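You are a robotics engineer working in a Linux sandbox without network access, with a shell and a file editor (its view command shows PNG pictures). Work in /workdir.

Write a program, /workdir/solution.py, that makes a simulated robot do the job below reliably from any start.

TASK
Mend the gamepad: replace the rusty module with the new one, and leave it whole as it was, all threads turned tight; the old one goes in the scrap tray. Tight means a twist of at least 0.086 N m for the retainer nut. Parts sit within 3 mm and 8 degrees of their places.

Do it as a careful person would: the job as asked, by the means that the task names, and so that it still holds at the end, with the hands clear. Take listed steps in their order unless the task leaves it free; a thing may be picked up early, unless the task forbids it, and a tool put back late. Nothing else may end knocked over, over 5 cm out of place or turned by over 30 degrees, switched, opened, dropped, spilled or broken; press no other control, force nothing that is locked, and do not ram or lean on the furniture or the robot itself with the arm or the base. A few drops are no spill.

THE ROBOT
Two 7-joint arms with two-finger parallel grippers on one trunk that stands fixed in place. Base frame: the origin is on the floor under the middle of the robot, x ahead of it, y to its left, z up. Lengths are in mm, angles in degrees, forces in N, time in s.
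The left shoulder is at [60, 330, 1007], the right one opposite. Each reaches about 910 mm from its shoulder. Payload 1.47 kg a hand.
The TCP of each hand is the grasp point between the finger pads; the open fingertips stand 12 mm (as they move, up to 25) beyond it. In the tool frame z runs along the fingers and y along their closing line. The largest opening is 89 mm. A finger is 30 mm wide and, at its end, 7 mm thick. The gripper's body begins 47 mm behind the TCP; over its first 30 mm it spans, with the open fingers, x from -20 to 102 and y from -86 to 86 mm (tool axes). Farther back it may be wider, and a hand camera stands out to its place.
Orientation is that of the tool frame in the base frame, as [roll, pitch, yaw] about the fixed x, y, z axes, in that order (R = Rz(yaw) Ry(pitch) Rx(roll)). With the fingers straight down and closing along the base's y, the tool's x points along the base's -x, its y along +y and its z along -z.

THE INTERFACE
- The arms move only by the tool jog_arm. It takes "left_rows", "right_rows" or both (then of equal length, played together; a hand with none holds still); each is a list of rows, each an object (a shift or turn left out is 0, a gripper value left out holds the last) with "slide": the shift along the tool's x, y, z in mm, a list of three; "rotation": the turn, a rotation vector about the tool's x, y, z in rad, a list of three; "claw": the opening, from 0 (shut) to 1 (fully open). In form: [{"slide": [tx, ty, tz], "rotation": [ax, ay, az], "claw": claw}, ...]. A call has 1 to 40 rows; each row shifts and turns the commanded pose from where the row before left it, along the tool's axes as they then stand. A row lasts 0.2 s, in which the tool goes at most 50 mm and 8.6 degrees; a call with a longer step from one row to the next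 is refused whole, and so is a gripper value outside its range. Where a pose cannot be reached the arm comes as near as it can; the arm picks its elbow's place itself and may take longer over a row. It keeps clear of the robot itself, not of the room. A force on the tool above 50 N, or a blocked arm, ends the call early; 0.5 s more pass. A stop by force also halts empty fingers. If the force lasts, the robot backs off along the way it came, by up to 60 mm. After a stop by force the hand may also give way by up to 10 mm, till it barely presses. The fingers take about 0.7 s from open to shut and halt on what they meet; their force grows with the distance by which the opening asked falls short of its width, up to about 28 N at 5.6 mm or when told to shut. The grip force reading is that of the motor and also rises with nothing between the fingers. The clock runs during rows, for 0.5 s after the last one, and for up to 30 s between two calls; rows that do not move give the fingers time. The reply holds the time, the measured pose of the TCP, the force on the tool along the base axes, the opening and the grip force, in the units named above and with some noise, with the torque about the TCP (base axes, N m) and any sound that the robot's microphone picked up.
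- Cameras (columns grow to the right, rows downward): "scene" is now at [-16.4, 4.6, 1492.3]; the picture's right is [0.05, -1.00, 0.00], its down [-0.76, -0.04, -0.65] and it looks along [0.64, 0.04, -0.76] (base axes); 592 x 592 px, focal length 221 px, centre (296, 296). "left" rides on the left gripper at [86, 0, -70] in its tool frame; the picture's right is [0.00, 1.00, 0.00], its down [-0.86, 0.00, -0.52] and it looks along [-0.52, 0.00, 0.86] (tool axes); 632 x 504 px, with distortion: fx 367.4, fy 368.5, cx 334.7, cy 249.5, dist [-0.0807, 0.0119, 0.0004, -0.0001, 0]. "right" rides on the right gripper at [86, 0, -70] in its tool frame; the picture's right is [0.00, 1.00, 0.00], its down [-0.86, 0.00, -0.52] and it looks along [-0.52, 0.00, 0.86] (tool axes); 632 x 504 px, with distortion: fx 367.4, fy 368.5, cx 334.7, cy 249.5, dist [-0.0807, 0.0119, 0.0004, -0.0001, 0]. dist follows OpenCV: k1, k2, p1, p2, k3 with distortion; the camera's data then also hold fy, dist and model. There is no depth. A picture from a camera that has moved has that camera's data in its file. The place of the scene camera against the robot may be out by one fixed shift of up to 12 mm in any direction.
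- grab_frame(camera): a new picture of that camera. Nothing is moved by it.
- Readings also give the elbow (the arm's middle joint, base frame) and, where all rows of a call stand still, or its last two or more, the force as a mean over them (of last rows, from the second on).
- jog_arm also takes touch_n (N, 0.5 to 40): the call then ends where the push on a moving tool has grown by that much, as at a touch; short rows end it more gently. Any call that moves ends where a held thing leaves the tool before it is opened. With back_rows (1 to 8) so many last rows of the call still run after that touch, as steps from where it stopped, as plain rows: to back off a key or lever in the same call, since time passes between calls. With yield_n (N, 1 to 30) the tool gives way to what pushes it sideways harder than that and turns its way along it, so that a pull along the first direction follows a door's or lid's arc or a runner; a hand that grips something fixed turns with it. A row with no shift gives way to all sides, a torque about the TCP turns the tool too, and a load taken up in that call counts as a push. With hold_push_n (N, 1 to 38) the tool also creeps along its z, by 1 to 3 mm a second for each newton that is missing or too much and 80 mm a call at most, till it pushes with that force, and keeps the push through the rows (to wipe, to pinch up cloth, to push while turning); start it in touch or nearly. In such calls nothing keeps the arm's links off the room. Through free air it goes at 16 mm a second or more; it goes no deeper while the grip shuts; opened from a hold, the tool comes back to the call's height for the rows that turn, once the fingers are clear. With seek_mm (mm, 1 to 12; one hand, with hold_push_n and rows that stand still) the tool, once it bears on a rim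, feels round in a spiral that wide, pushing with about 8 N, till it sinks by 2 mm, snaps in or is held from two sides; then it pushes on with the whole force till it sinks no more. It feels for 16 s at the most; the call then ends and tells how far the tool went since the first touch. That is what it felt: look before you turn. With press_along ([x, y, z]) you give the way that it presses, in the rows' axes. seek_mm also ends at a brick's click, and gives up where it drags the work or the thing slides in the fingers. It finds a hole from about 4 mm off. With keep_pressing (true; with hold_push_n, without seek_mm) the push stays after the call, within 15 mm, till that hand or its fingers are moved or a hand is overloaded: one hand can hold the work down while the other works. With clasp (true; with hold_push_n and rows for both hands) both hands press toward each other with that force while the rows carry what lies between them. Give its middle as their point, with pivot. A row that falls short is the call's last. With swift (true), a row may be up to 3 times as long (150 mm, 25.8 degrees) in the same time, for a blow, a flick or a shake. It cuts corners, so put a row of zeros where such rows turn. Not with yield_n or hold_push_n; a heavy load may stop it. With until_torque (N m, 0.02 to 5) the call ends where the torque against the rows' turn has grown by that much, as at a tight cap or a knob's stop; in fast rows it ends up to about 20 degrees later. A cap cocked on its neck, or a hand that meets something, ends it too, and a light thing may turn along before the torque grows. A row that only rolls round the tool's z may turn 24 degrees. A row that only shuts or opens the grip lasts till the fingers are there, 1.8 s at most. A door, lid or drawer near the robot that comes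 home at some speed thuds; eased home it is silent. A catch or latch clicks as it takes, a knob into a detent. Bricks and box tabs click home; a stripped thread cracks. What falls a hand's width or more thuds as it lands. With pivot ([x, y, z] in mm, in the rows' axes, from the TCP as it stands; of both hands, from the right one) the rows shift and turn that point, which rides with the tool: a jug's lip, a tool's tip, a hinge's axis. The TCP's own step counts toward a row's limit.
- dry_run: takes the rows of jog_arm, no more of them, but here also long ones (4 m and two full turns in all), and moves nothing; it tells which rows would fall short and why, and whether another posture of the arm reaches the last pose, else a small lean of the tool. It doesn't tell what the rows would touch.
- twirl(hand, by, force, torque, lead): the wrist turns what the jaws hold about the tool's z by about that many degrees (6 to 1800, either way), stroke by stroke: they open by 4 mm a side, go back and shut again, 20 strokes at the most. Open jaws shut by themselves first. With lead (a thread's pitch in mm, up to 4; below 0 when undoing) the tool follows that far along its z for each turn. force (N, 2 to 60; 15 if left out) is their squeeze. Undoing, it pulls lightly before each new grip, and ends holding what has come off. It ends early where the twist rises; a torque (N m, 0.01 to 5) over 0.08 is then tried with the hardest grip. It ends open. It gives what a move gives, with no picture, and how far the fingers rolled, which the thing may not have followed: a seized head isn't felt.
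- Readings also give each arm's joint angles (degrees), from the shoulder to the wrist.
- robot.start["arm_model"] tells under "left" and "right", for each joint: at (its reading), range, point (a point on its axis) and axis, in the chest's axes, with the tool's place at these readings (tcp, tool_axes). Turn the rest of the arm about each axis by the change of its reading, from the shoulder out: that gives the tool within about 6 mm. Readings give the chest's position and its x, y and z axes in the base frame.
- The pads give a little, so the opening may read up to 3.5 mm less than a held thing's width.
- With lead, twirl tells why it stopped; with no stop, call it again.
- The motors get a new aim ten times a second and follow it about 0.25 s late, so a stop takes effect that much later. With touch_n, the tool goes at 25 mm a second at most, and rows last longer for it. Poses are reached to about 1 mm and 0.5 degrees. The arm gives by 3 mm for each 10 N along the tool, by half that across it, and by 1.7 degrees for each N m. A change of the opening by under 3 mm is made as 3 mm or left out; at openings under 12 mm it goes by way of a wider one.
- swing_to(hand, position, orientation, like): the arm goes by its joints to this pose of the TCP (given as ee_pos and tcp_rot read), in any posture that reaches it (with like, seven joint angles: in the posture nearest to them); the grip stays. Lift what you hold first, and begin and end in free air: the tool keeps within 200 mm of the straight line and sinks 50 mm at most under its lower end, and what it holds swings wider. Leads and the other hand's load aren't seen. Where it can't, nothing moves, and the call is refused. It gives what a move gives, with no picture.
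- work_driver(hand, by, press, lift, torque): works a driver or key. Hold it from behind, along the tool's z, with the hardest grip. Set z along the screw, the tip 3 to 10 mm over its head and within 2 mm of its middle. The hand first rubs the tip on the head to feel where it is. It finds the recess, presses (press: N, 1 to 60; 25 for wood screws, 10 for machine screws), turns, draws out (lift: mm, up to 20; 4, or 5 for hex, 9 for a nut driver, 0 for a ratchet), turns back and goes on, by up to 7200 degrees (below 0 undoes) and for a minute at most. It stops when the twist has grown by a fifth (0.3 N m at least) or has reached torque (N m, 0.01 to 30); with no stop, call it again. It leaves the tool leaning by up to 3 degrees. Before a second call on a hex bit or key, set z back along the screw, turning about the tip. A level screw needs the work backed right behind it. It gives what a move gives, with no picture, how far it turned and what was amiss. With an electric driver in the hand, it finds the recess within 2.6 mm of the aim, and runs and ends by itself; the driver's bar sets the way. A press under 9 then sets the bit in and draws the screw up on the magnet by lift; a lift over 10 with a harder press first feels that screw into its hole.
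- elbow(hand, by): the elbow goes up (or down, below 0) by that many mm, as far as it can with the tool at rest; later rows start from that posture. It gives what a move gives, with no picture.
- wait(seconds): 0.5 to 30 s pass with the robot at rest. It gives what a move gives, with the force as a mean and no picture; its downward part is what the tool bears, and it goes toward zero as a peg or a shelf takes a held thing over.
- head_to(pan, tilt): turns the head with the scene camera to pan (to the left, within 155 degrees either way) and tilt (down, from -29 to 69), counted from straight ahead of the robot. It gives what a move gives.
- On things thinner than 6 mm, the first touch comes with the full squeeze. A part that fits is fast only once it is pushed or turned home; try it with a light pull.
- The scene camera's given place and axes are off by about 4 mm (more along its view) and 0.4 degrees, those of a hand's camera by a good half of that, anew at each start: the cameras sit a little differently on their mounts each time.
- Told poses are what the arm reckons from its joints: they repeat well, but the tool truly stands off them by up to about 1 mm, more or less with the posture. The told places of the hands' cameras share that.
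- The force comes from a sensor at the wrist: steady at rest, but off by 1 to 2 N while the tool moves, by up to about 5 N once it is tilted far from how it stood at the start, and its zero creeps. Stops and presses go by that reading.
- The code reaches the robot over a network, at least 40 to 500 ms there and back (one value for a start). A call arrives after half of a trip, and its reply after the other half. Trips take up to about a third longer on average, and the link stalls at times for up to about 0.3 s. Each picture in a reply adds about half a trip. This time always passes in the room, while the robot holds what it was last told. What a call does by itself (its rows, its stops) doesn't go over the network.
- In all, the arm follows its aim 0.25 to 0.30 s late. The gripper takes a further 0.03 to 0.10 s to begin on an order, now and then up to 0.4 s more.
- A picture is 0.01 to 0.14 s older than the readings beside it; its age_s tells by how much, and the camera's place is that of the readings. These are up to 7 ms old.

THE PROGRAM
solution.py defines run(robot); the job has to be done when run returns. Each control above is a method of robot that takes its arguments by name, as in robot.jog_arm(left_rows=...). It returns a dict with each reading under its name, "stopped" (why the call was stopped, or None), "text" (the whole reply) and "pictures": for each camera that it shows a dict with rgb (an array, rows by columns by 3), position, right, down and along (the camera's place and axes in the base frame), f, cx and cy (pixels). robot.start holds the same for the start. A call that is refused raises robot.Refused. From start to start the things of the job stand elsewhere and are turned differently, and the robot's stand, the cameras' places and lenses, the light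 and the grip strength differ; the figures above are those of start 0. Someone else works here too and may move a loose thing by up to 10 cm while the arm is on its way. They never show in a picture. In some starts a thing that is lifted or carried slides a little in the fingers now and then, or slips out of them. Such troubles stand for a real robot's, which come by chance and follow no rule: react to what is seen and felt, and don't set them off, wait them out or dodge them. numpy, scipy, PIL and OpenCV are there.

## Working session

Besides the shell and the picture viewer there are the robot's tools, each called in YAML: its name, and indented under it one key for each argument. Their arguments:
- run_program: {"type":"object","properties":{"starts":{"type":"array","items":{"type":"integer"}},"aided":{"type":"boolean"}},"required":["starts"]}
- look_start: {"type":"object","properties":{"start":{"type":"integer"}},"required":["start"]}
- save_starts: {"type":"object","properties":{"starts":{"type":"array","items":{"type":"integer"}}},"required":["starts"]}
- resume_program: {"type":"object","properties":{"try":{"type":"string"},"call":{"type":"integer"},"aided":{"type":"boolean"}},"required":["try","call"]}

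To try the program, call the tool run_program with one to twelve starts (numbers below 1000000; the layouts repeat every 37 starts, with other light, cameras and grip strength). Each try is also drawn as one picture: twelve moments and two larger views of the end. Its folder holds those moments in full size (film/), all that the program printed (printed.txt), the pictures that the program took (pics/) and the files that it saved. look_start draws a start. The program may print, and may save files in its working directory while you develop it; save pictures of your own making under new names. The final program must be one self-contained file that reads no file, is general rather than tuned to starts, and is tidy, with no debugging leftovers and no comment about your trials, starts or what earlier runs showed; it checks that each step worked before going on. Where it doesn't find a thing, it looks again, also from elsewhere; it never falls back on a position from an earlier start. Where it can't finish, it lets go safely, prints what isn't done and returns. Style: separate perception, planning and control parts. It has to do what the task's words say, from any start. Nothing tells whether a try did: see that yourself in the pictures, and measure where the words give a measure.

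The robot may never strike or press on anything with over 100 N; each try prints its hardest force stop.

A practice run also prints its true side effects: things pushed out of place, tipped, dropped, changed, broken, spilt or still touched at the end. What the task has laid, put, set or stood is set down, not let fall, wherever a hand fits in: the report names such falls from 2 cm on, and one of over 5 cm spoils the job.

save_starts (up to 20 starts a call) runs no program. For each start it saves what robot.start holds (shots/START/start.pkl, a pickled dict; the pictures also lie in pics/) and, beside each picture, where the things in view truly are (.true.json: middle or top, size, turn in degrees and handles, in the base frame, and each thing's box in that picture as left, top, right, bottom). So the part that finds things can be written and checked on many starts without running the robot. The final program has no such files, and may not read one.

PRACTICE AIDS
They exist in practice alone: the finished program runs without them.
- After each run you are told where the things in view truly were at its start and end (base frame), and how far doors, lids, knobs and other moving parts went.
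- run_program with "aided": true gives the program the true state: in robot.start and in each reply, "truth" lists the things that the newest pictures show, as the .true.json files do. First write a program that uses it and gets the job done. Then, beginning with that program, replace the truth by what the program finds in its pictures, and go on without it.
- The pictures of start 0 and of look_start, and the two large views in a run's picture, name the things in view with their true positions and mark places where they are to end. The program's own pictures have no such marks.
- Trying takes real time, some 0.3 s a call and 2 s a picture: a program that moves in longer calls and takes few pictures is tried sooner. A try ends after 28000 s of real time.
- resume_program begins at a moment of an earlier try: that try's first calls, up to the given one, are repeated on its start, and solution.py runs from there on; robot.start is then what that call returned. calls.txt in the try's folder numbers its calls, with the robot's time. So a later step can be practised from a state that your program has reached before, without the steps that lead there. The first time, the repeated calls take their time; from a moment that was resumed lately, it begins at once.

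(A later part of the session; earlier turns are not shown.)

```bash
cd /workdir && md5sum solution.py w/final_070.py && ls && wc -l src/* && ls runs 2>/dev/null | tail -20
```

```text
b5272bf188fecaf462b6124c88978b1c  solution.py
b5272bf188fecaf462b6124c88978b1c  w/final_070.py
__pycache__
build.py
cam.py
cx.sh
dev.py
kin.py
lay.py
lg.sh
mk.py
mont.py
pics
runs
shots
sl.py
sm.py
solution.py
src
src_bak_040
src_bak_045
src_bak_047
src_bak_051
src_bak_055
src_bak_062
src_bak_065
src_bak_070
start0
t
v
w
    86 src/a_head.py
   262 src/b_shapes.py
   544 src/c_see.py
   439 src/d_plan.py
   439 src/e_move.py
   385 src/f_job.py
  2155 total
065_start121
065_start122
065_start123
066_start120
067_start120
068_start120
069_start120
070_start124
070_start125
070_start126
070_start127
070_start128
070_start129
070_start130
070_start131
070_start132
070_start133
070_start134
070_start135
071_start129
```

```bash
cd /workdir && cat src/e_move.py
```

```text
# ======================================================================================
# Control
# ======================================================================================

HOLD_FORCE, PULL_FORCE, PUSH_FORCE = 35, 33, 38
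HEAVY = 1.7  # The pad weighs more than this, and each of its parts less.


def row(step):
    return {'slide': step[:3, 3].tolist(), 'rotation': Rotation.from_matrix(step[:3, :3]).as_rotvec().tolist()}


class Arm:
    """One arm and its hand. Every move starts from the measured pose, so errors do not add up."""

    def __init__(self, robot, side, readings):
        self.robot, self.side, self.readings = robot, side, readings
        self.shoulder = np.add(readings['chest position'], readings['arm_model'][side]['point'][0])
        self.tare, self.pressing, self.sounds = np.zeros(3), None, ''

    def read(self, name):
        return np.array(self.readings[f'{self.side}_{name}'], float)

    @property
    def pose(self):
        return frame(self.read('ee_pos'), spin('xyz', self.read('tcp_rot')))

    @property
    def height(self):
        return self.read('ee_pos')[2]

    @property
    def width(self):
        return float(self.read('width'))

    @property
    def force(self):
        return self.read('wrist_force') - self.tare

    @property
    def twist(self):
        return self.read('moment')[2]

    @property
    def points(self):
        return arm_points(self.pose, self.width, self.shoulder, self.read('elbow'))

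    @property
    def twisted(self):
        """Whether the shoulder or the wrist has flipped over, as may happen when the hand leans."""
        angles = self.read('joint angles')
        return np.abs(angles[[0, 2, 4]]).max() > 95 or angles[5] < 10

    @property
    def stopped(self):
        return self.readings['stopped']

    def order(self, control, **arguments):
        try:
            self.readings.update(control(**arguments))
        except self.robot.Refused as refusal:
            raise Trouble(f'a move was refused ({refusal})') from refusal
        self.sounds += ''.join(line for line in self.readings['text'].splitlines() if line.startswith('heard'))
        if 'left the tool' in (self.stopped or ''):
            raise Trouble('the load slipped out of the fingers')

    def play(self, rows, **options):
        for first in range(0, len(rows), 40):
            self.order(self.robot.jog_arm, **{f'{self.side}_rows': rows[first:first + 40]}, **options)
            if self.stopped:
                break

    def raise_elbow(self, within):
        """Bring the elbow back up, where the planning takes it to be."""
        if length(self.read('elbow') - arm_joints(self.pose, self.shoulder)[2]) > within:
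            self.order(self.robot.elbow, hand=self.side, by=150)

    def swing(self, goal):
        """Go by the joints, in free air, into the usual posture: the elbow up and the wrist bent downwards."""
        root, _, elbow = arm_joints(goal, self.shoulder)
        way, mirror = bearing(root - self.shoulder), 1 if self.side == 'right' else -1
        rolls = mirror * np.array([way, 90 * goal[:3, 2] @ heading(way + 90), wrist_roll(goal, elbow) - 180])
        self.order(self.robot.swing_to, hand=self.side, position=goal[:3, 3].tolist(),
                   orientation=Rotation.from_matrix(goal[:3, :3]).as_euler('xyz', degrees=True).tolist(),
                   like=np.array([rolls[0], 10, 0, 90, rolls[1], 80, rolls[2]]).tolist())
        if self.stopped:
            raise Trouble(f'the {self.side} arm did not get into its posture: {self.stopped}')

    def path(self, goals, stride=45.0, start=None):
        joint = self.read('joint angles')[6] if self.side == 'right' else None
        return path(self.pose if start is None else start, goals, stride, self.shoulder, joint)

    def follow(self, poses, opening=None, **options):
        rows = [row(inverse(a) @ b) for a, b in zip(poses, poses[1:])]
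        if opening is not None:
            rows[0]['claw'] = min(1.0, opening / WIDEST)
        self.play(rows, **options)

    def go(self, *goals, opening=None, stride=45.0):
        """Move through free air."""
        self.follow(self.path(goals, stride), opening)
        miss, turn = apart(self.pose, goals[-1])
        if self.stopped or miss > 10 or turn > 4:
            raise Trouble(f'the {self.side} hand did not get to its goal: {self.stopped or "out of reach"}')
        self.zero()

    def zero(self):
        self.tare = self.read('wrist_force')

    def shift(self, vector, stride=45.0, **options):
        self.follow(self.path([moved(self.pose, vector)], stride), **options)

    def settle(self, goal, within=0.6):
        for _ in range(4):
            miss = goal[:3, 3] - self.pose[:3, 3]
            if length(miss[:2]) < within and abs(miss[2]) < 0.8:
                break
            self.follow(self.path([goal]))

    def lower(self, goal, beyond=0.0, slow=3.0):
        """Go to the goal, the last part and so much beyond it gently; tells whether that touched."""
        near = moved(goal, slow * UP)
        poses = self.path([near])[:-1] if self.height > near[2, 3] else [self.pose]
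        self.follow(poses + glide(poses[-1], moved(goal, -beyond * UP), 0, 1.6)[0], touch_n=4.0)
        return bool(self.stopped)

    def grip(self, opening):
        self.play([{'claw': min(1.0, opening / WIDEST)}])

    def strain(self, step):
        """Aim so much farther against what holds the tool, and aside so as to keep the force upright."""
        step = step + self.force * (0.35, 0.35, 0)
        self.shift(step, 4.0)
        return step

    def press(self, force):
        """Press straight down without straying aside, and keep that up until told to let up."""
        if self.pressing is None:
            start = self.read('ee_pos')
            self.pressing = unit(sum(self.strain((start - self.read('ee_pos')) * (1, 1, 0) - 3.5 * UP) for _ in range(5)))
        self.play([{}] * 6, hold_push_n=force, press_along=(self.pressing @ self.pose[:3, :3]).tolist(), keep_pressing=True)

    def let_up(self):
        if self.pressing is not None:
            way, start, self.pressing = self.pressing, self.height, None
            for _ in range(4):
                if self.height < start + 8:
                    self.shift(-20 * way, 7.0)

    def relax(self):
        """Come up off whatever the tool bears on, and take the force that is left as none."""
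        if self.force[2] > 1.5:
            self.strain((0.8 * self.force[2] + 3) * UP)
        self.zero()

    def feel_in(self, radius):
        """Feel round on a rim till what the hand holds sinks into its hole."""
        self.play([{}, {}], hold_push_n=8, seek_mm=radius, press_along=(-UP @ self.pose[:3, :3]).tolist())

    def tug(self):
        """Lift a little and come back; tells whether the pad came up with what the hand holds."""
        start = self.pose
        self.shift(4 * UP)
        weight = -self.force[2]
        self.follow(self.path([start]))
        return weight > HEAVY

    def pull(self, limit):
        """Pull upwards, harder and harder; tells whether what the hand holds came loose."""
        start, strained, self.sounds = self.height, 0, ''
        for step in (6, 4, 3, 3, 3, 3, 3, 3, 3, 3):
            strained += self.strain(step * UP)
            if self.stopped:
                return False
            if self.height > start + 3 and ('pop' in self.sounds or -self.force[2] < 2):
                return True
            if self.height > start + 9 or -self.force[2] > limit:
                break
        self.shift(-strained, 5.0)
        return False


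def rolling(degrees, pitch=0.0, rate=23.0):
    """Rows that roll the tool about its axis while it follows a thread."""
    count = int(np.ceil(abs(degrees) / rate))
    return [row(flat(0, 0, pitch * degrees / count / 360, degrees / count)) for _ in range(count)]


Load = namedtuple('Load', 'name pose grip')


class Hands:
    """Looking, taking, carrying and setting down with the right hand, and holding with the left."""

    STATIONS = ((450, -200), (520, 60), (720, -10), (720, -280))
    RESTS = {'left': frame((560, 450, 1110), hand_axes(195, 0, -90)), 'right': upright(500, -620, 980, 180)}

    def __init__(self, robot):
        self.robot, self.readings = robot, dict(robot.start)
        self.worker, self.holder = Arm(robot, 'right', self.readings), Arm(robot, 'left', self.readings)
        self.scene = Scene()
        self.planner = Planner(self.scene, {arm.side: arm.shoulder for arm in (self.worker, self.holder)})
        self.load, self.holding, self.view, self.subject, self.blocked = None, None, None, None, False

    def look(self):
        self.readings.update(self.robot.grab_frame(camera='right'))
        picture = self.readings.pop('pictures')['right']
        hands = [(hand_shape(round(self.worker.width), 8), self.worker.pose), (hand_shape(0), self.holder.pose)]
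        self.follow_load()
        self.view = View(picture, hands, self.scene.gain).mount(self.scene.mount)
        return self.view

    def look_from(self, poses):
        for pose in poses:
            self.visit(pose, None if self.load else WIDEST)
            yield self.look()

    def overview(self):
        return self.look_from(frame((x, y, 1200), hand_axes(0) @ spin('z', 90)) @ inverse(CAMERA) for x, y in self.STATIONS)

    def look_round(self, x, y):
        return self.look_from(self.planner.viewpoints(np.array([x, y, self.scene.top + 18])))

    def comb(self, name):
        """Search for a thing that rests on the bench: round its last known place, from high up, and all over."""
        first = chain(self.look_round(*self.scene.pose(name)[:2, 3]), self.overview()) if name in self.scene.loose else ()
        views = chain(first, *(self.look_round(*place) for place in self.STATIONS))
        if not any(self.scene.recognise(view, name) for view in views):
            raise Trouble(f'the {name} is nowhere in sight')

    def locate(self, name):
        """Find a thing at or near its known place; tells whether the hand could stay put for that."""
        if self.scene.recognise(self.look(), name):
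            return True
        if name not in ('pad', 'tray'):
            raise Trouble(f'the {name} is not where it was')
        self.let_pad_go()
        self.comb(name)
        return False

    def find(self, name):
        """Find a part in any attitude: round its last known place, else round the places that an overview hints at."""
        def places():
            yield carry(scene.pose(name), scene.shape(name).middle)
            yield from scene.clues(scene.leftovers(list(self.overview()), name), name)
            yield from self.STATIONS

        scene = self.scene
        if not any(scene.spot(list(self.look_round(*place[:2])), name) for place in places()):
            raise Trouble(f'the {name} is nowhere in sight')

    def follow_load(self):
        if self.load and self.load.name in self.scene.loose:
            self.scene.loose[self.load.name] = self.worker.pose @ self.load.pose

    def untwist(self):
        """Take the right hand aside without turning its wrist, and get the arm into its usual posture there."""
        worker, rest = self.worker, self.RESTS['right']
        turn = bearing(rest[:3, 3] - worker.shoulder) - bearing(worker.pose[:3, 3] - worker.shoulder)
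        self.travel(worker, frame(rest[:3, 3], spin('z', turn) @ worker.pose[:3, :3]))
        worker.swing(rest)

    def visit(self, goal, opening):
        """Bring the right hand to a pose; if it arrives empty and upright but twisted, put that right and come again."""
        self.travel(self.worker, goal, opening)
        if self.worker.twisted and tilt_of(goal) > 170 and not self.load:
            self.untwist()
            self.travel(self.worker, goal, opening)

    def travel(self, arm, goal, opening=None):
        """Move a hand over everything that is in the way, with room for its load to slide down in the fingers."""
        other = self.holder if arm is self.worker else self.worker
        load = self.load if arm is self.worker else None
        cargo = carry(load.pose, self.scene.shape(load.name).points[::5]) if load else np.empty((0, 3))

        def cloud(sag, pose):
            limb = arm_points(pose, arm.width if opening is None else opening, arm.shoulder)
            return np.vstack([limb, carry(pose, cargo) - sag * UP])

        for margin, sag in ((18, 14), (10, 6), (4, 0)):
            space = Space(self.scene, [load.name] if load else [], other.points, margin, 10 if load else 50)
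            stations = space.route(arm.pose, goal, arm.shoulder, lambda way: arm.path(way[1:], 15.0, way[0]),
                                   partial(cloud, sag))
            if stations:
                arm.go(*stations, opening=opening, stride=25.0 if load and load.name == 'pad' else 45.0)
                arm.raise_elbow(40 if arm is self.worker else 130)
                return self.follow_load()
        raise Trouble('no clear way was found')

    def hover(self, name, grip, aside=(0, 0, 0)):
        pose = self.scene.pose(name)
        self.visit(moved(pose @ grip.pose, HOVER * UP + pose[:3, :3] @ aside), grip.opening)

    def reach_for(self, name, choose, aside=(0, 0, 0)):
        """Hover over a thing until it is seen right below; gives the grip that was chosen."""
        for _ in range(4):
            grip, before = choose(), self.scene.pose(name)
            self.hover(name, grip, aside)
            stayed = self.locate('pad' if name in self.scene.fitted else name)
            miss, turn = apart(before @ grip.pose, self.scene.pose(name) @ grip.pose)
            if stayed and miss < 10 and turn < 10:
                return grip
        raise Trouble(f'the {name} does not stay put')

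    def take(self, name, grip):
        worker, goal = self.worker, self.scene.pose(name) @ grip.pose
        self.blocked = worker.lower(goal, slow=0.0) and worker.height > goal[2, 3] + 2.5
        if self.blocked:
            raise Trouble(f'the hand met something on its way to the {name}')
        worker.settle(goal, 0.8)
        soft = kind(name) == 'cap' and name in self.scene.loose
        worker.grip(min(grip.width, grip_for(name).width) - 4.5 if soft else 0)
        if abs(worker.width - grip.width) > grip.play + 5 * soft:
            if name in self.scene.fitted:
                self.loosened(name)
            raise Trouble(f'the fingers missed the {name}')
        offset = carry(inverse(worker.pose), goal[:3, 3]) * (1, 0, 1)
        self.load = Load(name, moved(inverse(grip.pose), offset), grip)

    def loosened(self, seat):
        self.subject = self.scene.loosen(seat)
        self.load = self.load and self.load._replace(name=self.subject)

    def pick(self, name, grips=None):
        self.subject, grips = name, grips or partial(standing_grips, name)
        self.take(name, self.reach_for(name, lambda: self.planner.choose(name, grips(), self.worker.pose)))
        self.worker.shift(12 * UP, 6.0)

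    def lift_off(self, over):
        """Lift the load straight up from where the hand took it."""
        worker = self.worker
        worker.follow(worker.path([moved(over, (worker.height + 2 - over[2, 3]) * UP), moved(over, HOVER * UP)]), touch_n=6.0)
        if worker.stopped or worker.force[2] < -HEAVY:
            worker.lower(over)
            self.let_load_go()
            raise Trouble(f'the {self.subject} is caught')
        self.follow_load()

    def let_load_go(self):
        self.follow_load()
        load, self.load = self.load, None
        self.worker.grip(load.grip.opening)

    def set_down(self, pose):
        """Stand the load at a pose on the bench, and draw the hand away."""
        worker, scene = self.worker, self.scene
        name, goal = self.load.name, pose @ inverse(self.load.pose)
        self.travel(worker, moved(goal, 30 * UP))
        if not worker.lower(goal, beyond=32):
            raise Trouble(f'the {name} did not come down on the bench')
        # A load that touches early has either slid in the fingers or met something; a look tells which.
        early = worker.height - goal[2, 3]
        self.load = self.load._replace(pose=inverse(moved(goal, early * UP)) @ pose)
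        self.follow_load()
        if early > 6 and not scene.track(self.look(), name):
            self.planner.claims['something unseen'] = carry(pose, scene.shape(name).points)
            raise Trouble(f'the {name} did not come to rest on the bench')
        self.let_load_go()
        scene.loose[name] = moved(pose, (scene.pose(name) - pose)[:3, 3] * (1, 1, 0))
        worker.go(moved(worker.pose, HOVER * UP))

    def park(self):
        find = partial(self.planner.parking, self.load.name, self.load.grip)
        try:
            pose = find(self.holder.pose)
        except Trouble:
            self.send_holder_home()
            pose = find()
        self.planner.claims.pop(self.load.name, None)
        self.set_down(pose)

    def drag(self, name):
        """Slide a part out into the open under the fingertips."""
        worker, (pose, shift) = self.worker, self.planner.drag(name)
        self.visit(moved(pose, HOVER * UP), 0)
        worker.settle(moved(pose, HOVER * UP))
        if worker.lower(pose, beyond=28, slow=8):
            worker.shift(-3.5 * UP)
            worker.shift(shift, 6.0)
            self.scene.loose[name] = moved(self.scene.pose(name), shift)
        worker.go(moved(worker.pose, HOVER * UP))

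    def retrieve(self, name):
        """Get a part, wherever and however it lies, to stand on the bench where it can be taken as usual."""
        scene, planner = self.scene, self.planner
        self.subject, doubted = name, False
        for _ in range(8):
            self.find(name)
            if scene.seat_under(name):
                return scene.fit(name, scene.seat_under(name))
            if planner.is_ready(name) or name == 'old module' and scene.in_tray(name):
                return None
            try:
                grip = planner.choose(name, [] if self.blocked else planner.rescue_grips(name), self.worker.pose)
            except Trouble:
                self.blocked = False
                self.drag(name)
                continue
            self.hover(name, grip)
            doubted = not (scene.track(self.look(), name) or doubted)
            if not doubted:
                self.take(name, grip)
                self.lift_off(self.worker.pose)
                self.park()
        raise Trouble(f'the {name} does not stand up')

    def bring_holder(self, hold):
        """Bring the left hand just over the place where it is to bear on the pad."""
        goal = moved(self.scene.pose('pad') @ hold, 18 * UP)
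        self.send_holder_home()
        self.travel(self.worker, self.RESTS['right'])
        self.holder.swing(self.planner.perch(goal))
        self.travel(self.holder, self.planner.gateway(goal))
        self.travel(self.holder, goal)

    def bear_down(self, hold):
        goal = self.scene.pose('pad') @ hold
        self.holder.go(moved(goal, 7 * UP))
        self.holder.settle(moved(goal, 7 * UP))
        if not self.holder.lower(goal, beyond=6, slow=7) or abs(self.holder.height - goal[2, 3]) > 4:
            raise Trouble('the left hand did not find the pad')
        self.holding = hold
        self.holder.press(HOLD_FORCE)

    def let_pad_go(self):
        if self.holding is not None:
            self.holding = None
            self.holder.let_up()

    def send_holder_home(self):
        holder = self.holder
        self.let_pad_go()
        if apart(holder.pose, self.RESTS['left'])[0] > 30:
            self.travel(self.worker, self.RESTS['right'])
            if holder.height < self.scene.top + 110:
                self.travel(holder, self.planner.gateway(holder.pose))
            if holder.height < self.RESTS['left'][2, 3]:
                self.travel(holder, self.planner.perch(holder.pose))
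            holder.swing(self.RESTS['left'])
```

```bash
cd /workdir && cat src/f_job.py
```

```text
# ======================================================================================
# The job
# ======================================================================================

STROKE, PITCH = 270.0, 0.8  # How far the wrist turns the nut in one grip, and the pitch of its thread.
TIGHT = 0.15  # N m: the 0.086 that is asked for, and a margin for friction and for the sensor's noise.
MISHAPS = (Trouble, ArithmeticError, LookupError, ValueError, cv2.error)  # A fit may also break down on a poor picture.


class Job(Hands):
    """The steps of the repair. Each checks its outcome and may be begun again after a mishap."""

    def __init__(self, robot):
        super().__init__(robot)
        self.first_views, self.home, self.pad_place, self.rusty = [], None, None, None

    def survey(self):
        for arm in (self.holder, self.worker):
            arm.go(moved(arm.pose, max(0.0, 1110 - arm.height) * UP))
        self.holder.grip(0)
        self.holder.swing(self.RESTS['left'])
        scene, views = self.scene, list(self.overview())
        scene.balance(views)
        scene.chart(views)
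        for name in ('pad', 'tray', 'new module'):
            if not scene.search(views, name):
                self.comb(name)
        scene.chart(views)
        self.first_views = views

    def gauge(self):
        """Feel how high the bench is, and learn from the pad how the camera sits on the hand."""
        scene, worker, goal = self.scene, self.worker, self.planner.bare_spot()
        self.travel(worker, moved(goal, 40 * UP), 0)
        if not worker.lower(goal, beyond=25, slow=10):
            raise Trouble('the bench was not felt')
        scene.level(worker.height - fingertip(0))
        views = list(self.look_round(*carry(scene.pose('pad'), (0, 10, 0))[:2]))
        scene.stage(views, 'pad')
        mount, pose, share = calibrate(views, scene.shape('pad'), scene.pose('pad'), scene.mount)
        if share < 0.5 or len(views) < 3:
            self.comb('pad')
            raise Trouble('the views of the pad do not agree')
        scene.mount, scene.loose['pad'], self.home = mount, pose, pose
        scene.polish([view.mount(mount) for view in self.first_views], 'pad')

    def free_pad(self):
        if not self.planner.pad_grips(self.scene.pose('pad')):
            self.drag('pad')
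            self.comb('pad')

    def move_pad(self, pose, within=(12, 8)):
        """See to it that the pad stands at this pose, within a distance and an angle."""
        if np.greater(apart(self.scene.pose('pad'), pose), within).any():
            self.send_holder_home()
            self.free_pad()
            pose = self.planner.pad_place_near(pose)
            self.pick('pad', partial(self.planner.pad_grips, pose))
            self.set_down(pose)

    def place_pad(self):
        """Put the pad where both hands can work on it, first clearing the new module away if need be."""
        scene, planner = self.scene, self.planner
        if not planner.pad_grips(scene.pose('pad'), but=['new module']):
            self.free_pad()
        pose = planner.work_pose('new module')
        planner.reserve(pose)
        if not (Space(scene, ['pad'], margin=14).clears(carry(pose, BODY.points)) and planner.pad_grips(scene.pose('pad'), pose)):
            self.stand_module()
        self.move_pad(pose)
        self.pad_place = pose

    def stand_module(self):
        if 'new module' not in self.planner.claims:
            self.retrieve('new module')
            self.planner.claim('new module', self.scene.pose('new module'))

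    def hold_pad(self, seat):
        """Bear on the pad with the left hand; a pad that has strayed to where no hold suits goes back to its place."""
        scene, planner = self.scene, self.planner
        if planner.hold(seat, scene.pose('pad'), planner.spaces('pad')) is None:
            self.move_pad(self.pad_place, (1, 0.5))
        pad = scene.pose('pad')
        hold = planner.hold(seat, pad, planner.spaces('pad'))
        if hold is None:
            raise Trouble('the left hand cannot get at the pad')
        self.bring_holder(hold)
        self.reach_for(seat, lambda: grip_for(seat))
        if apart(pad @ hold, scene.pose('pad') @ hold)[0] > 12:
            raise Trouble('the pad has been moved')
        self.bear_down(hold)

    def pull_off(self, seat):
        planner, grip = self.planner, grip_for(seat)
        if not any(self.holding is hold for hold in HOLDS[seat]):
            self.hold_pad(seat)
        self.take(seat, self.reach_for(seat, lambda: grip))
        if self.holder.force[2] < 25:
            self.holder.press(HOLD_FORCE)
        over = self.worker.pose
        planner.to_pull.discard(seat)
        planner.claim_work(self.pad_place, self.scene.pose('pad'))
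        if not self.worker.pull(PULL_FORCE):
            raise Trouble(f'the {seat} did not come loose')
        self.loosened(seat)
        if seat == 'shell':
            self.let_pad_go()
            axis, homewards = bearing(-self.holder.pose[:3, 2]), bearing(self.holder.shoulder - self.holder.pose[:3, 3])
            self.holder.shift(110 * heading(axis + np.clip(wrap(homewards - axis), -25, 15)))
        self.lift_off(over)

    def take_off(self, name):
        if name in self.scene.fitted:
            self.pull_off(name)
            self.park()

    def nut_grip(self, roll, height):
        return grip_for('nut')._replace(pose=upright(0, 0, height, self.nut_look(roll)))

    def unscrew(self):
        if 'nut' not in self.scene.fitted:
            return
        self.send_holder_home()
        worker = self.worker
        grip = self.reach_for('nut', lambda: self.nut_grip(-STROKE / 2, 28))
        self.take('nut', grip)
        start = worker.pose
        for stroke in range(16):
            trial = 4.0 * (stroke >= 5)
            worker.play([row(inverse(worker.pose) @ start), {'claw': 0}, row(frame(3 * UP)),
                         *rolling(-STROKE, PITCH), row(frame(-(3 + trial) * UP)), {}])
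            if trial and worker.force[2] > -1.2 and worker.height > start[2, 3] + 2.5:
                break
            worker.play([row(frame(trial * UP)), {}, {'claw': grip.opening / WIDEST}, *rolling(STROKE)])
        else:
            raise Trouble('the nut does not come off')
        self.loosened('nut')
        self.lift_off(worker.pose)
        self.locate('pad')
        self.park()

    def nut_look(self, roll):
        """The bearing, in the pad's axes, of a hand rolled so far from the middle of its range."""
        return bearing(self.worker.shoulder - self.scene.pose('nut')[:3, 3]) + roll - yaw_of(self.scene.pose('pad'))

    def lift_bar(self):
        if 'bar' not in self.scene.fitted:
            return
        self.take('bar', self.reach_for('bar', lambda: grip_for('bar')))
        self.loosened('bar')
        self.lift_off(self.worker.pose)
        self.park()

    def find_rust(self):
        self.travel(self.worker, moved(self.scene.pose('pad') @ SEATS['bar'] @ grip_for('bar').pose, 90 * UP), WIDEST)
        view = self.look()
        self.scene.track(view, 'pad')
        green = {}
        for seat in MODULES:
            lid = carry(self.scene.pose(seat), np.c_[disc(5.5), np.full(28, 14)])
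            red, leaf, _ = np.median(view.sample(view.project(lid)), 0)
            green[seat] = leaf > red
        if sum(green.values()) != 1:
            raise Trouble('it is not clear which module is rusty')
        self.rusty = min(green, key=green.get)
        self.scene.fitted[self.rusty] = 'old module'
        self.planner.to_pull = {self.rusty}

    def scrap_module(self):
        name = 'old module'
        if self.rusty in self.scene.fitted:
            self.pull_off(self.rusty)
            self.park()
        self.send_holder_home()
        if not self.scene.in_tray(name):
            self.pick(name)
            self.travel(self.worker, moved(self.planner.drop_point(self.load.grip) @ inverse(self.load.pose), 70 * UP))
            self.locate('tray')
            self.set_down(self.planner.drop_point(self.load.grip))
            self.locate('tray')
            if not (self.scene.track(self.view, name) and self.scene.in_tray(name)):
                raise Trouble('the old module is not in the tray')

    def seat_grip(self, seat):
        """The hand's pose on the pad that has its load in the seat, turned most nearly as usual."""
        poses = [SEATS[seat] @ turn @ inverse(self.load.pose) for turn in turns(seat)]
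        return Grip(min(poses, key=lambda pose: apart(pose, SEATS[seat] @ grip_for(seat).pose)[1]), None, None)

    def check_load(self):
        scene, name = self.scene, self.load.name
        taken = scene.pose(name)
        sag = 0.0 if scene.track(self.view, name) else scene.sag(self.view, name)
        if sag > 5 or apart(taken, scene.pose(name))[0] > 3:
            raise Trouble(f'the {name} has slid in the fingers')
        self.load = self.load._replace(pose=inverse(self.worker.pose) @ scene.pose(name))

    def offer(self, name, seat):
        """Bring a part over its seat and lower it till it bears; gives the hand's pose for the part home."""
        worker, entry = self.worker, ENTRIES[kind(seat)]
        aside = (0, -100, 20) if seat == 'shell' else (0, 0, 0)  # From right above, the shell would hide the pad.
        self.pick(name)
        self.reach_for('pad', lambda: self.seat_grip(seat), aside)
        self.check_load()
        goal = self.scene.pose('pad') @ self.seat_grip(seat).pose
        above = moved(goal, (entry + 2.5) * UP)
        worker.go(moved(goal, (HOVER + aside[2]) * UP), stride=20.0)
        if worker.lower(above, slow=0.0):
            raise Trouble(f'the {name} met something on its way to its seat')
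        worker.settle(above, 0.5)
        worker.sounds = ''
        worker.lower(goal, beyond=4, slow=entry + 5)
        LOG('  proud', worker.height - goal[2, 3], (worker.pose - goal)[:2, 3])
        if worker.height > goal[2, 3] + PROUD[kind(seat)]:
            worker.feel_in(3)
            LOG('  felt', worker.height - goal[2, 3], (worker.pose - goal)[:2, 3])
        return goal

    def seated(self, seat):
        name = self.load.name
        self.let_load_go()
        self.scene.fit(name, seat)
        self.planner.claims.pop(name, None)
        self.worker.go(moved(self.worker.pose, HOVER * UP))

    def feel(self, seat):
        """Touch a part in its seat with the shut hand; gives the height of the hand for the part home."""
        thumb = self.reach_for(seat, lambda: thumb_for(seat))
        goal = self.scene.pose(seat) @ thumb.pose
        touched = self.worker.lower(goal, beyond=4, slow=8)
        LOG('  thumb', self.worker.height - goal[2, 3])
        if not touched or not -2.5 < self.worker.height - goal[2, 3] < PROUD[kind(seat)] + 3:
            self.loosened(seat)
            raise Trouble(f'the {seat} is not in its seat')
        return goal[2, 3]

    def press_home(self, seat):
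        """Press on a part in its seat; tells whether it lies as low as it should."""
        worker, home = self.worker, self.feel(seat)
        worker.press(PUSH_FORCE)
        LOG('  pressed', worker.height - home)
        proud = worker.height - home
        worker.let_up()
        worker.go(moved(worker.pose, (home + HOVER - worker.height) * UP))
        return proud < 1.5

    def push_on(self, name, seat):
        worker = self.worker
        if seat not in self.scene.fitted:
            self.offer(name, seat)
            self.seated(seat)
        if not (self.press_home(seat) and worker.sounds.count('snap') > worker.sounds.count('pop')):
            self.take(seat, self.reach_for(seat, lambda: grip_for(seat)))
            if not worker.tug():
                self.loosened(seat)
                raise Trouble(f'the {name} did not click home')
            self.let_load_go()
            worker.go(moved(worker.pose, HOVER * UP))

    def fit_module(self):
        self.push_on('new module', self.rusty)
        for seat in MODULES - {self.rusty}:
            self.push_on(seat, seat)

    def lay_bar(self):
        if 'bar' not in self.scene.fitted:
            goal = self.offer('bar', 'bar')
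            if self.worker.height > goal[2, 3] + PROUD['bar']:
                raise Trouble('the bar does not lie on the modules')
            self.seated('bar')

    def screw_on(self):
        """Turn the nut down in short steps, bearing on it so that the pad does not turn along."""
        worker, twist = self.worker, 0.0
        if 'nut' not in self.scene.fitted:
            self.offer('nut', 'nut')
            self.seated('nut')
        grip = self.reach_for('nut', lambda: self.nut_grip(STROKE / 2, 29))
        start = self.scene.pose('nut') @ grip.pose
        if worker.lower(start):
            raise Trouble('the hand met something on its way to the nut')
        for _ in range(14):
            idle, turned = worker.twist, 0.0
            worker.play([row(inverse(worker.pose) @ start), {'claw': 0}, row(frame(4 * UP))])
            if abs(worker.width - grip.width) > 3.5:
                self.loosened('nut')
                raise Trouble('the nut is not on its stud')
            while turned < STROKE - 5 and twist < TIGHT:
                step = min(STROKE - turned, 27.0 if twist < 0.035 else 6.0)
                worker.play(rolling(step, PITCH, 10))
                turned, twist = turned + step, worker.twist - idle
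            worker.play([row(frame(-4 * UP)), {'claw': grip.opening / WIDEST}, *rolling(-turned * (twist < TIGHT))])
            if twist >= TIGHT:
                break
        else:
            raise Trouble('the nut does not get tight')
        worker.go(moved(worker.pose, HOVER * UP))
        if worker.sounds.count('pop') > worker.sounds.count('snap'):
            for seat in MODULES:
                self.press_home(seat)

    def put_back(self):
        self.move_pad(self.home)
        self.locate('pad')
        self.travel(self.worker, self.RESTS['right'])

    def free_hands(self):
        """Stop pressing, stand whatever is still carried on the bench, and take the left hand away."""
        worker, scene = self.worker, self.scene
        worker.let_up()
        self.follow_load()
        name = self.load.name if self.load and self.load.name in scene.loose else None
        if name:
            worker.grip(0)
        lost = name and abs(worker.width - self.load.grip.width) > self.load.grip.play + 5
        if lost:
            scene.loose[name] = flat(*scene.loose[name][:2, 3], scene.top, yaw_of(scene.loose[name]))
        if lost or not name:
            self.load = None
            if worker.read('gripper_force') > 3:
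                worker.grip(worker.width + 8)
        elif name != 'pad':
            worker.relax()
            self.lift_off(worker.pose)
        worker.shift(max(0.0, scene.top + 125 - worker.height) * UP, 10.0)
        if worker.twisted:
            self.untwist()
        if self.load and name == 'pad':
            self.set_down(self.planner.work_pose() if self.pad_place is None else self.pad_place)
        elif self.load:
            self.park()
        self.send_holder_home()

    def recover(self):
        """After a mishap: get the hands, the part in question and the pad ready to begin the step again."""
        self.free_hands()
        if self.pad_place is not None:
            self.comb('pad')
        if self.subject in self.scene.loose and self.subject != 'pad':
            self.retrieve(self.subject)
        if self.pad_place is not None:
            self.move_pad(self.pad_place)

    def persist(self, step):
        """Do a step, beginning it again after a mishap."""
        self.subject = None
        for attempt in range(6):
            try:
                if attempt:
                    self.recover()
                return step()
            except MISHAPS as trouble:
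                print(f'Mishap: {trouble}.')
                LOG('MISHAP', repr(trouble), '' if isinstance(trouble, Trouble) else traceback.format_exc()); self.look()
        raise Trouble('it went wrong again and again')

    def give_up(self):
        """Let go safely and take the hands away."""
        for step in (self.free_hands, partial(self.travel, self.worker, self.RESTS['right'])):
            try:
                step()
            except MISHAPS as trouble:
                print(f'The hands may not be clear: {trouble}.')

    def steps(self):
        return [('find the things', self.survey), ('gauge the bench', self.gauge), ('put the pad to hand', self.place_pad),
                ('stand the new module up', self.stand_module),
                *[(f'take off the {name}', partial(self.take_off, name)) for name in ('left cap', 'right cap', 'cross', 'shell')],
                ('unscrew the nut', self.unscrew), ('lift off the bar', self.lift_bar),
                ('find the rusty module', self.find_rust), ('scrap the rusty module', self.scrap_module),
                ('fit the new module', self.fit_module), ('lay the bar on', self.lay_bar),
                ('screw the nut on', self.screw_on),
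                *[(f'fit the {name}', partial(self.push_on, name, name)) for name in ('shell', 'cross', 'right cap', 'left cap')],
                ('put the pad back', self.put_back)]


def run(robot):
    job = Job(robot)
    steps = job.steps()
    for number, (_, step) in enumerate(steps):
        try:
            job.persist(step)
        except Trouble as trouble:
            print(f'Giving up: {trouble}. Not done: {"; ".join(text for text, _ in steps[number:])}.')
            return job.give_up()
    print('The gamepad is mended, and the rusty module lies in the scrap tray.')
```

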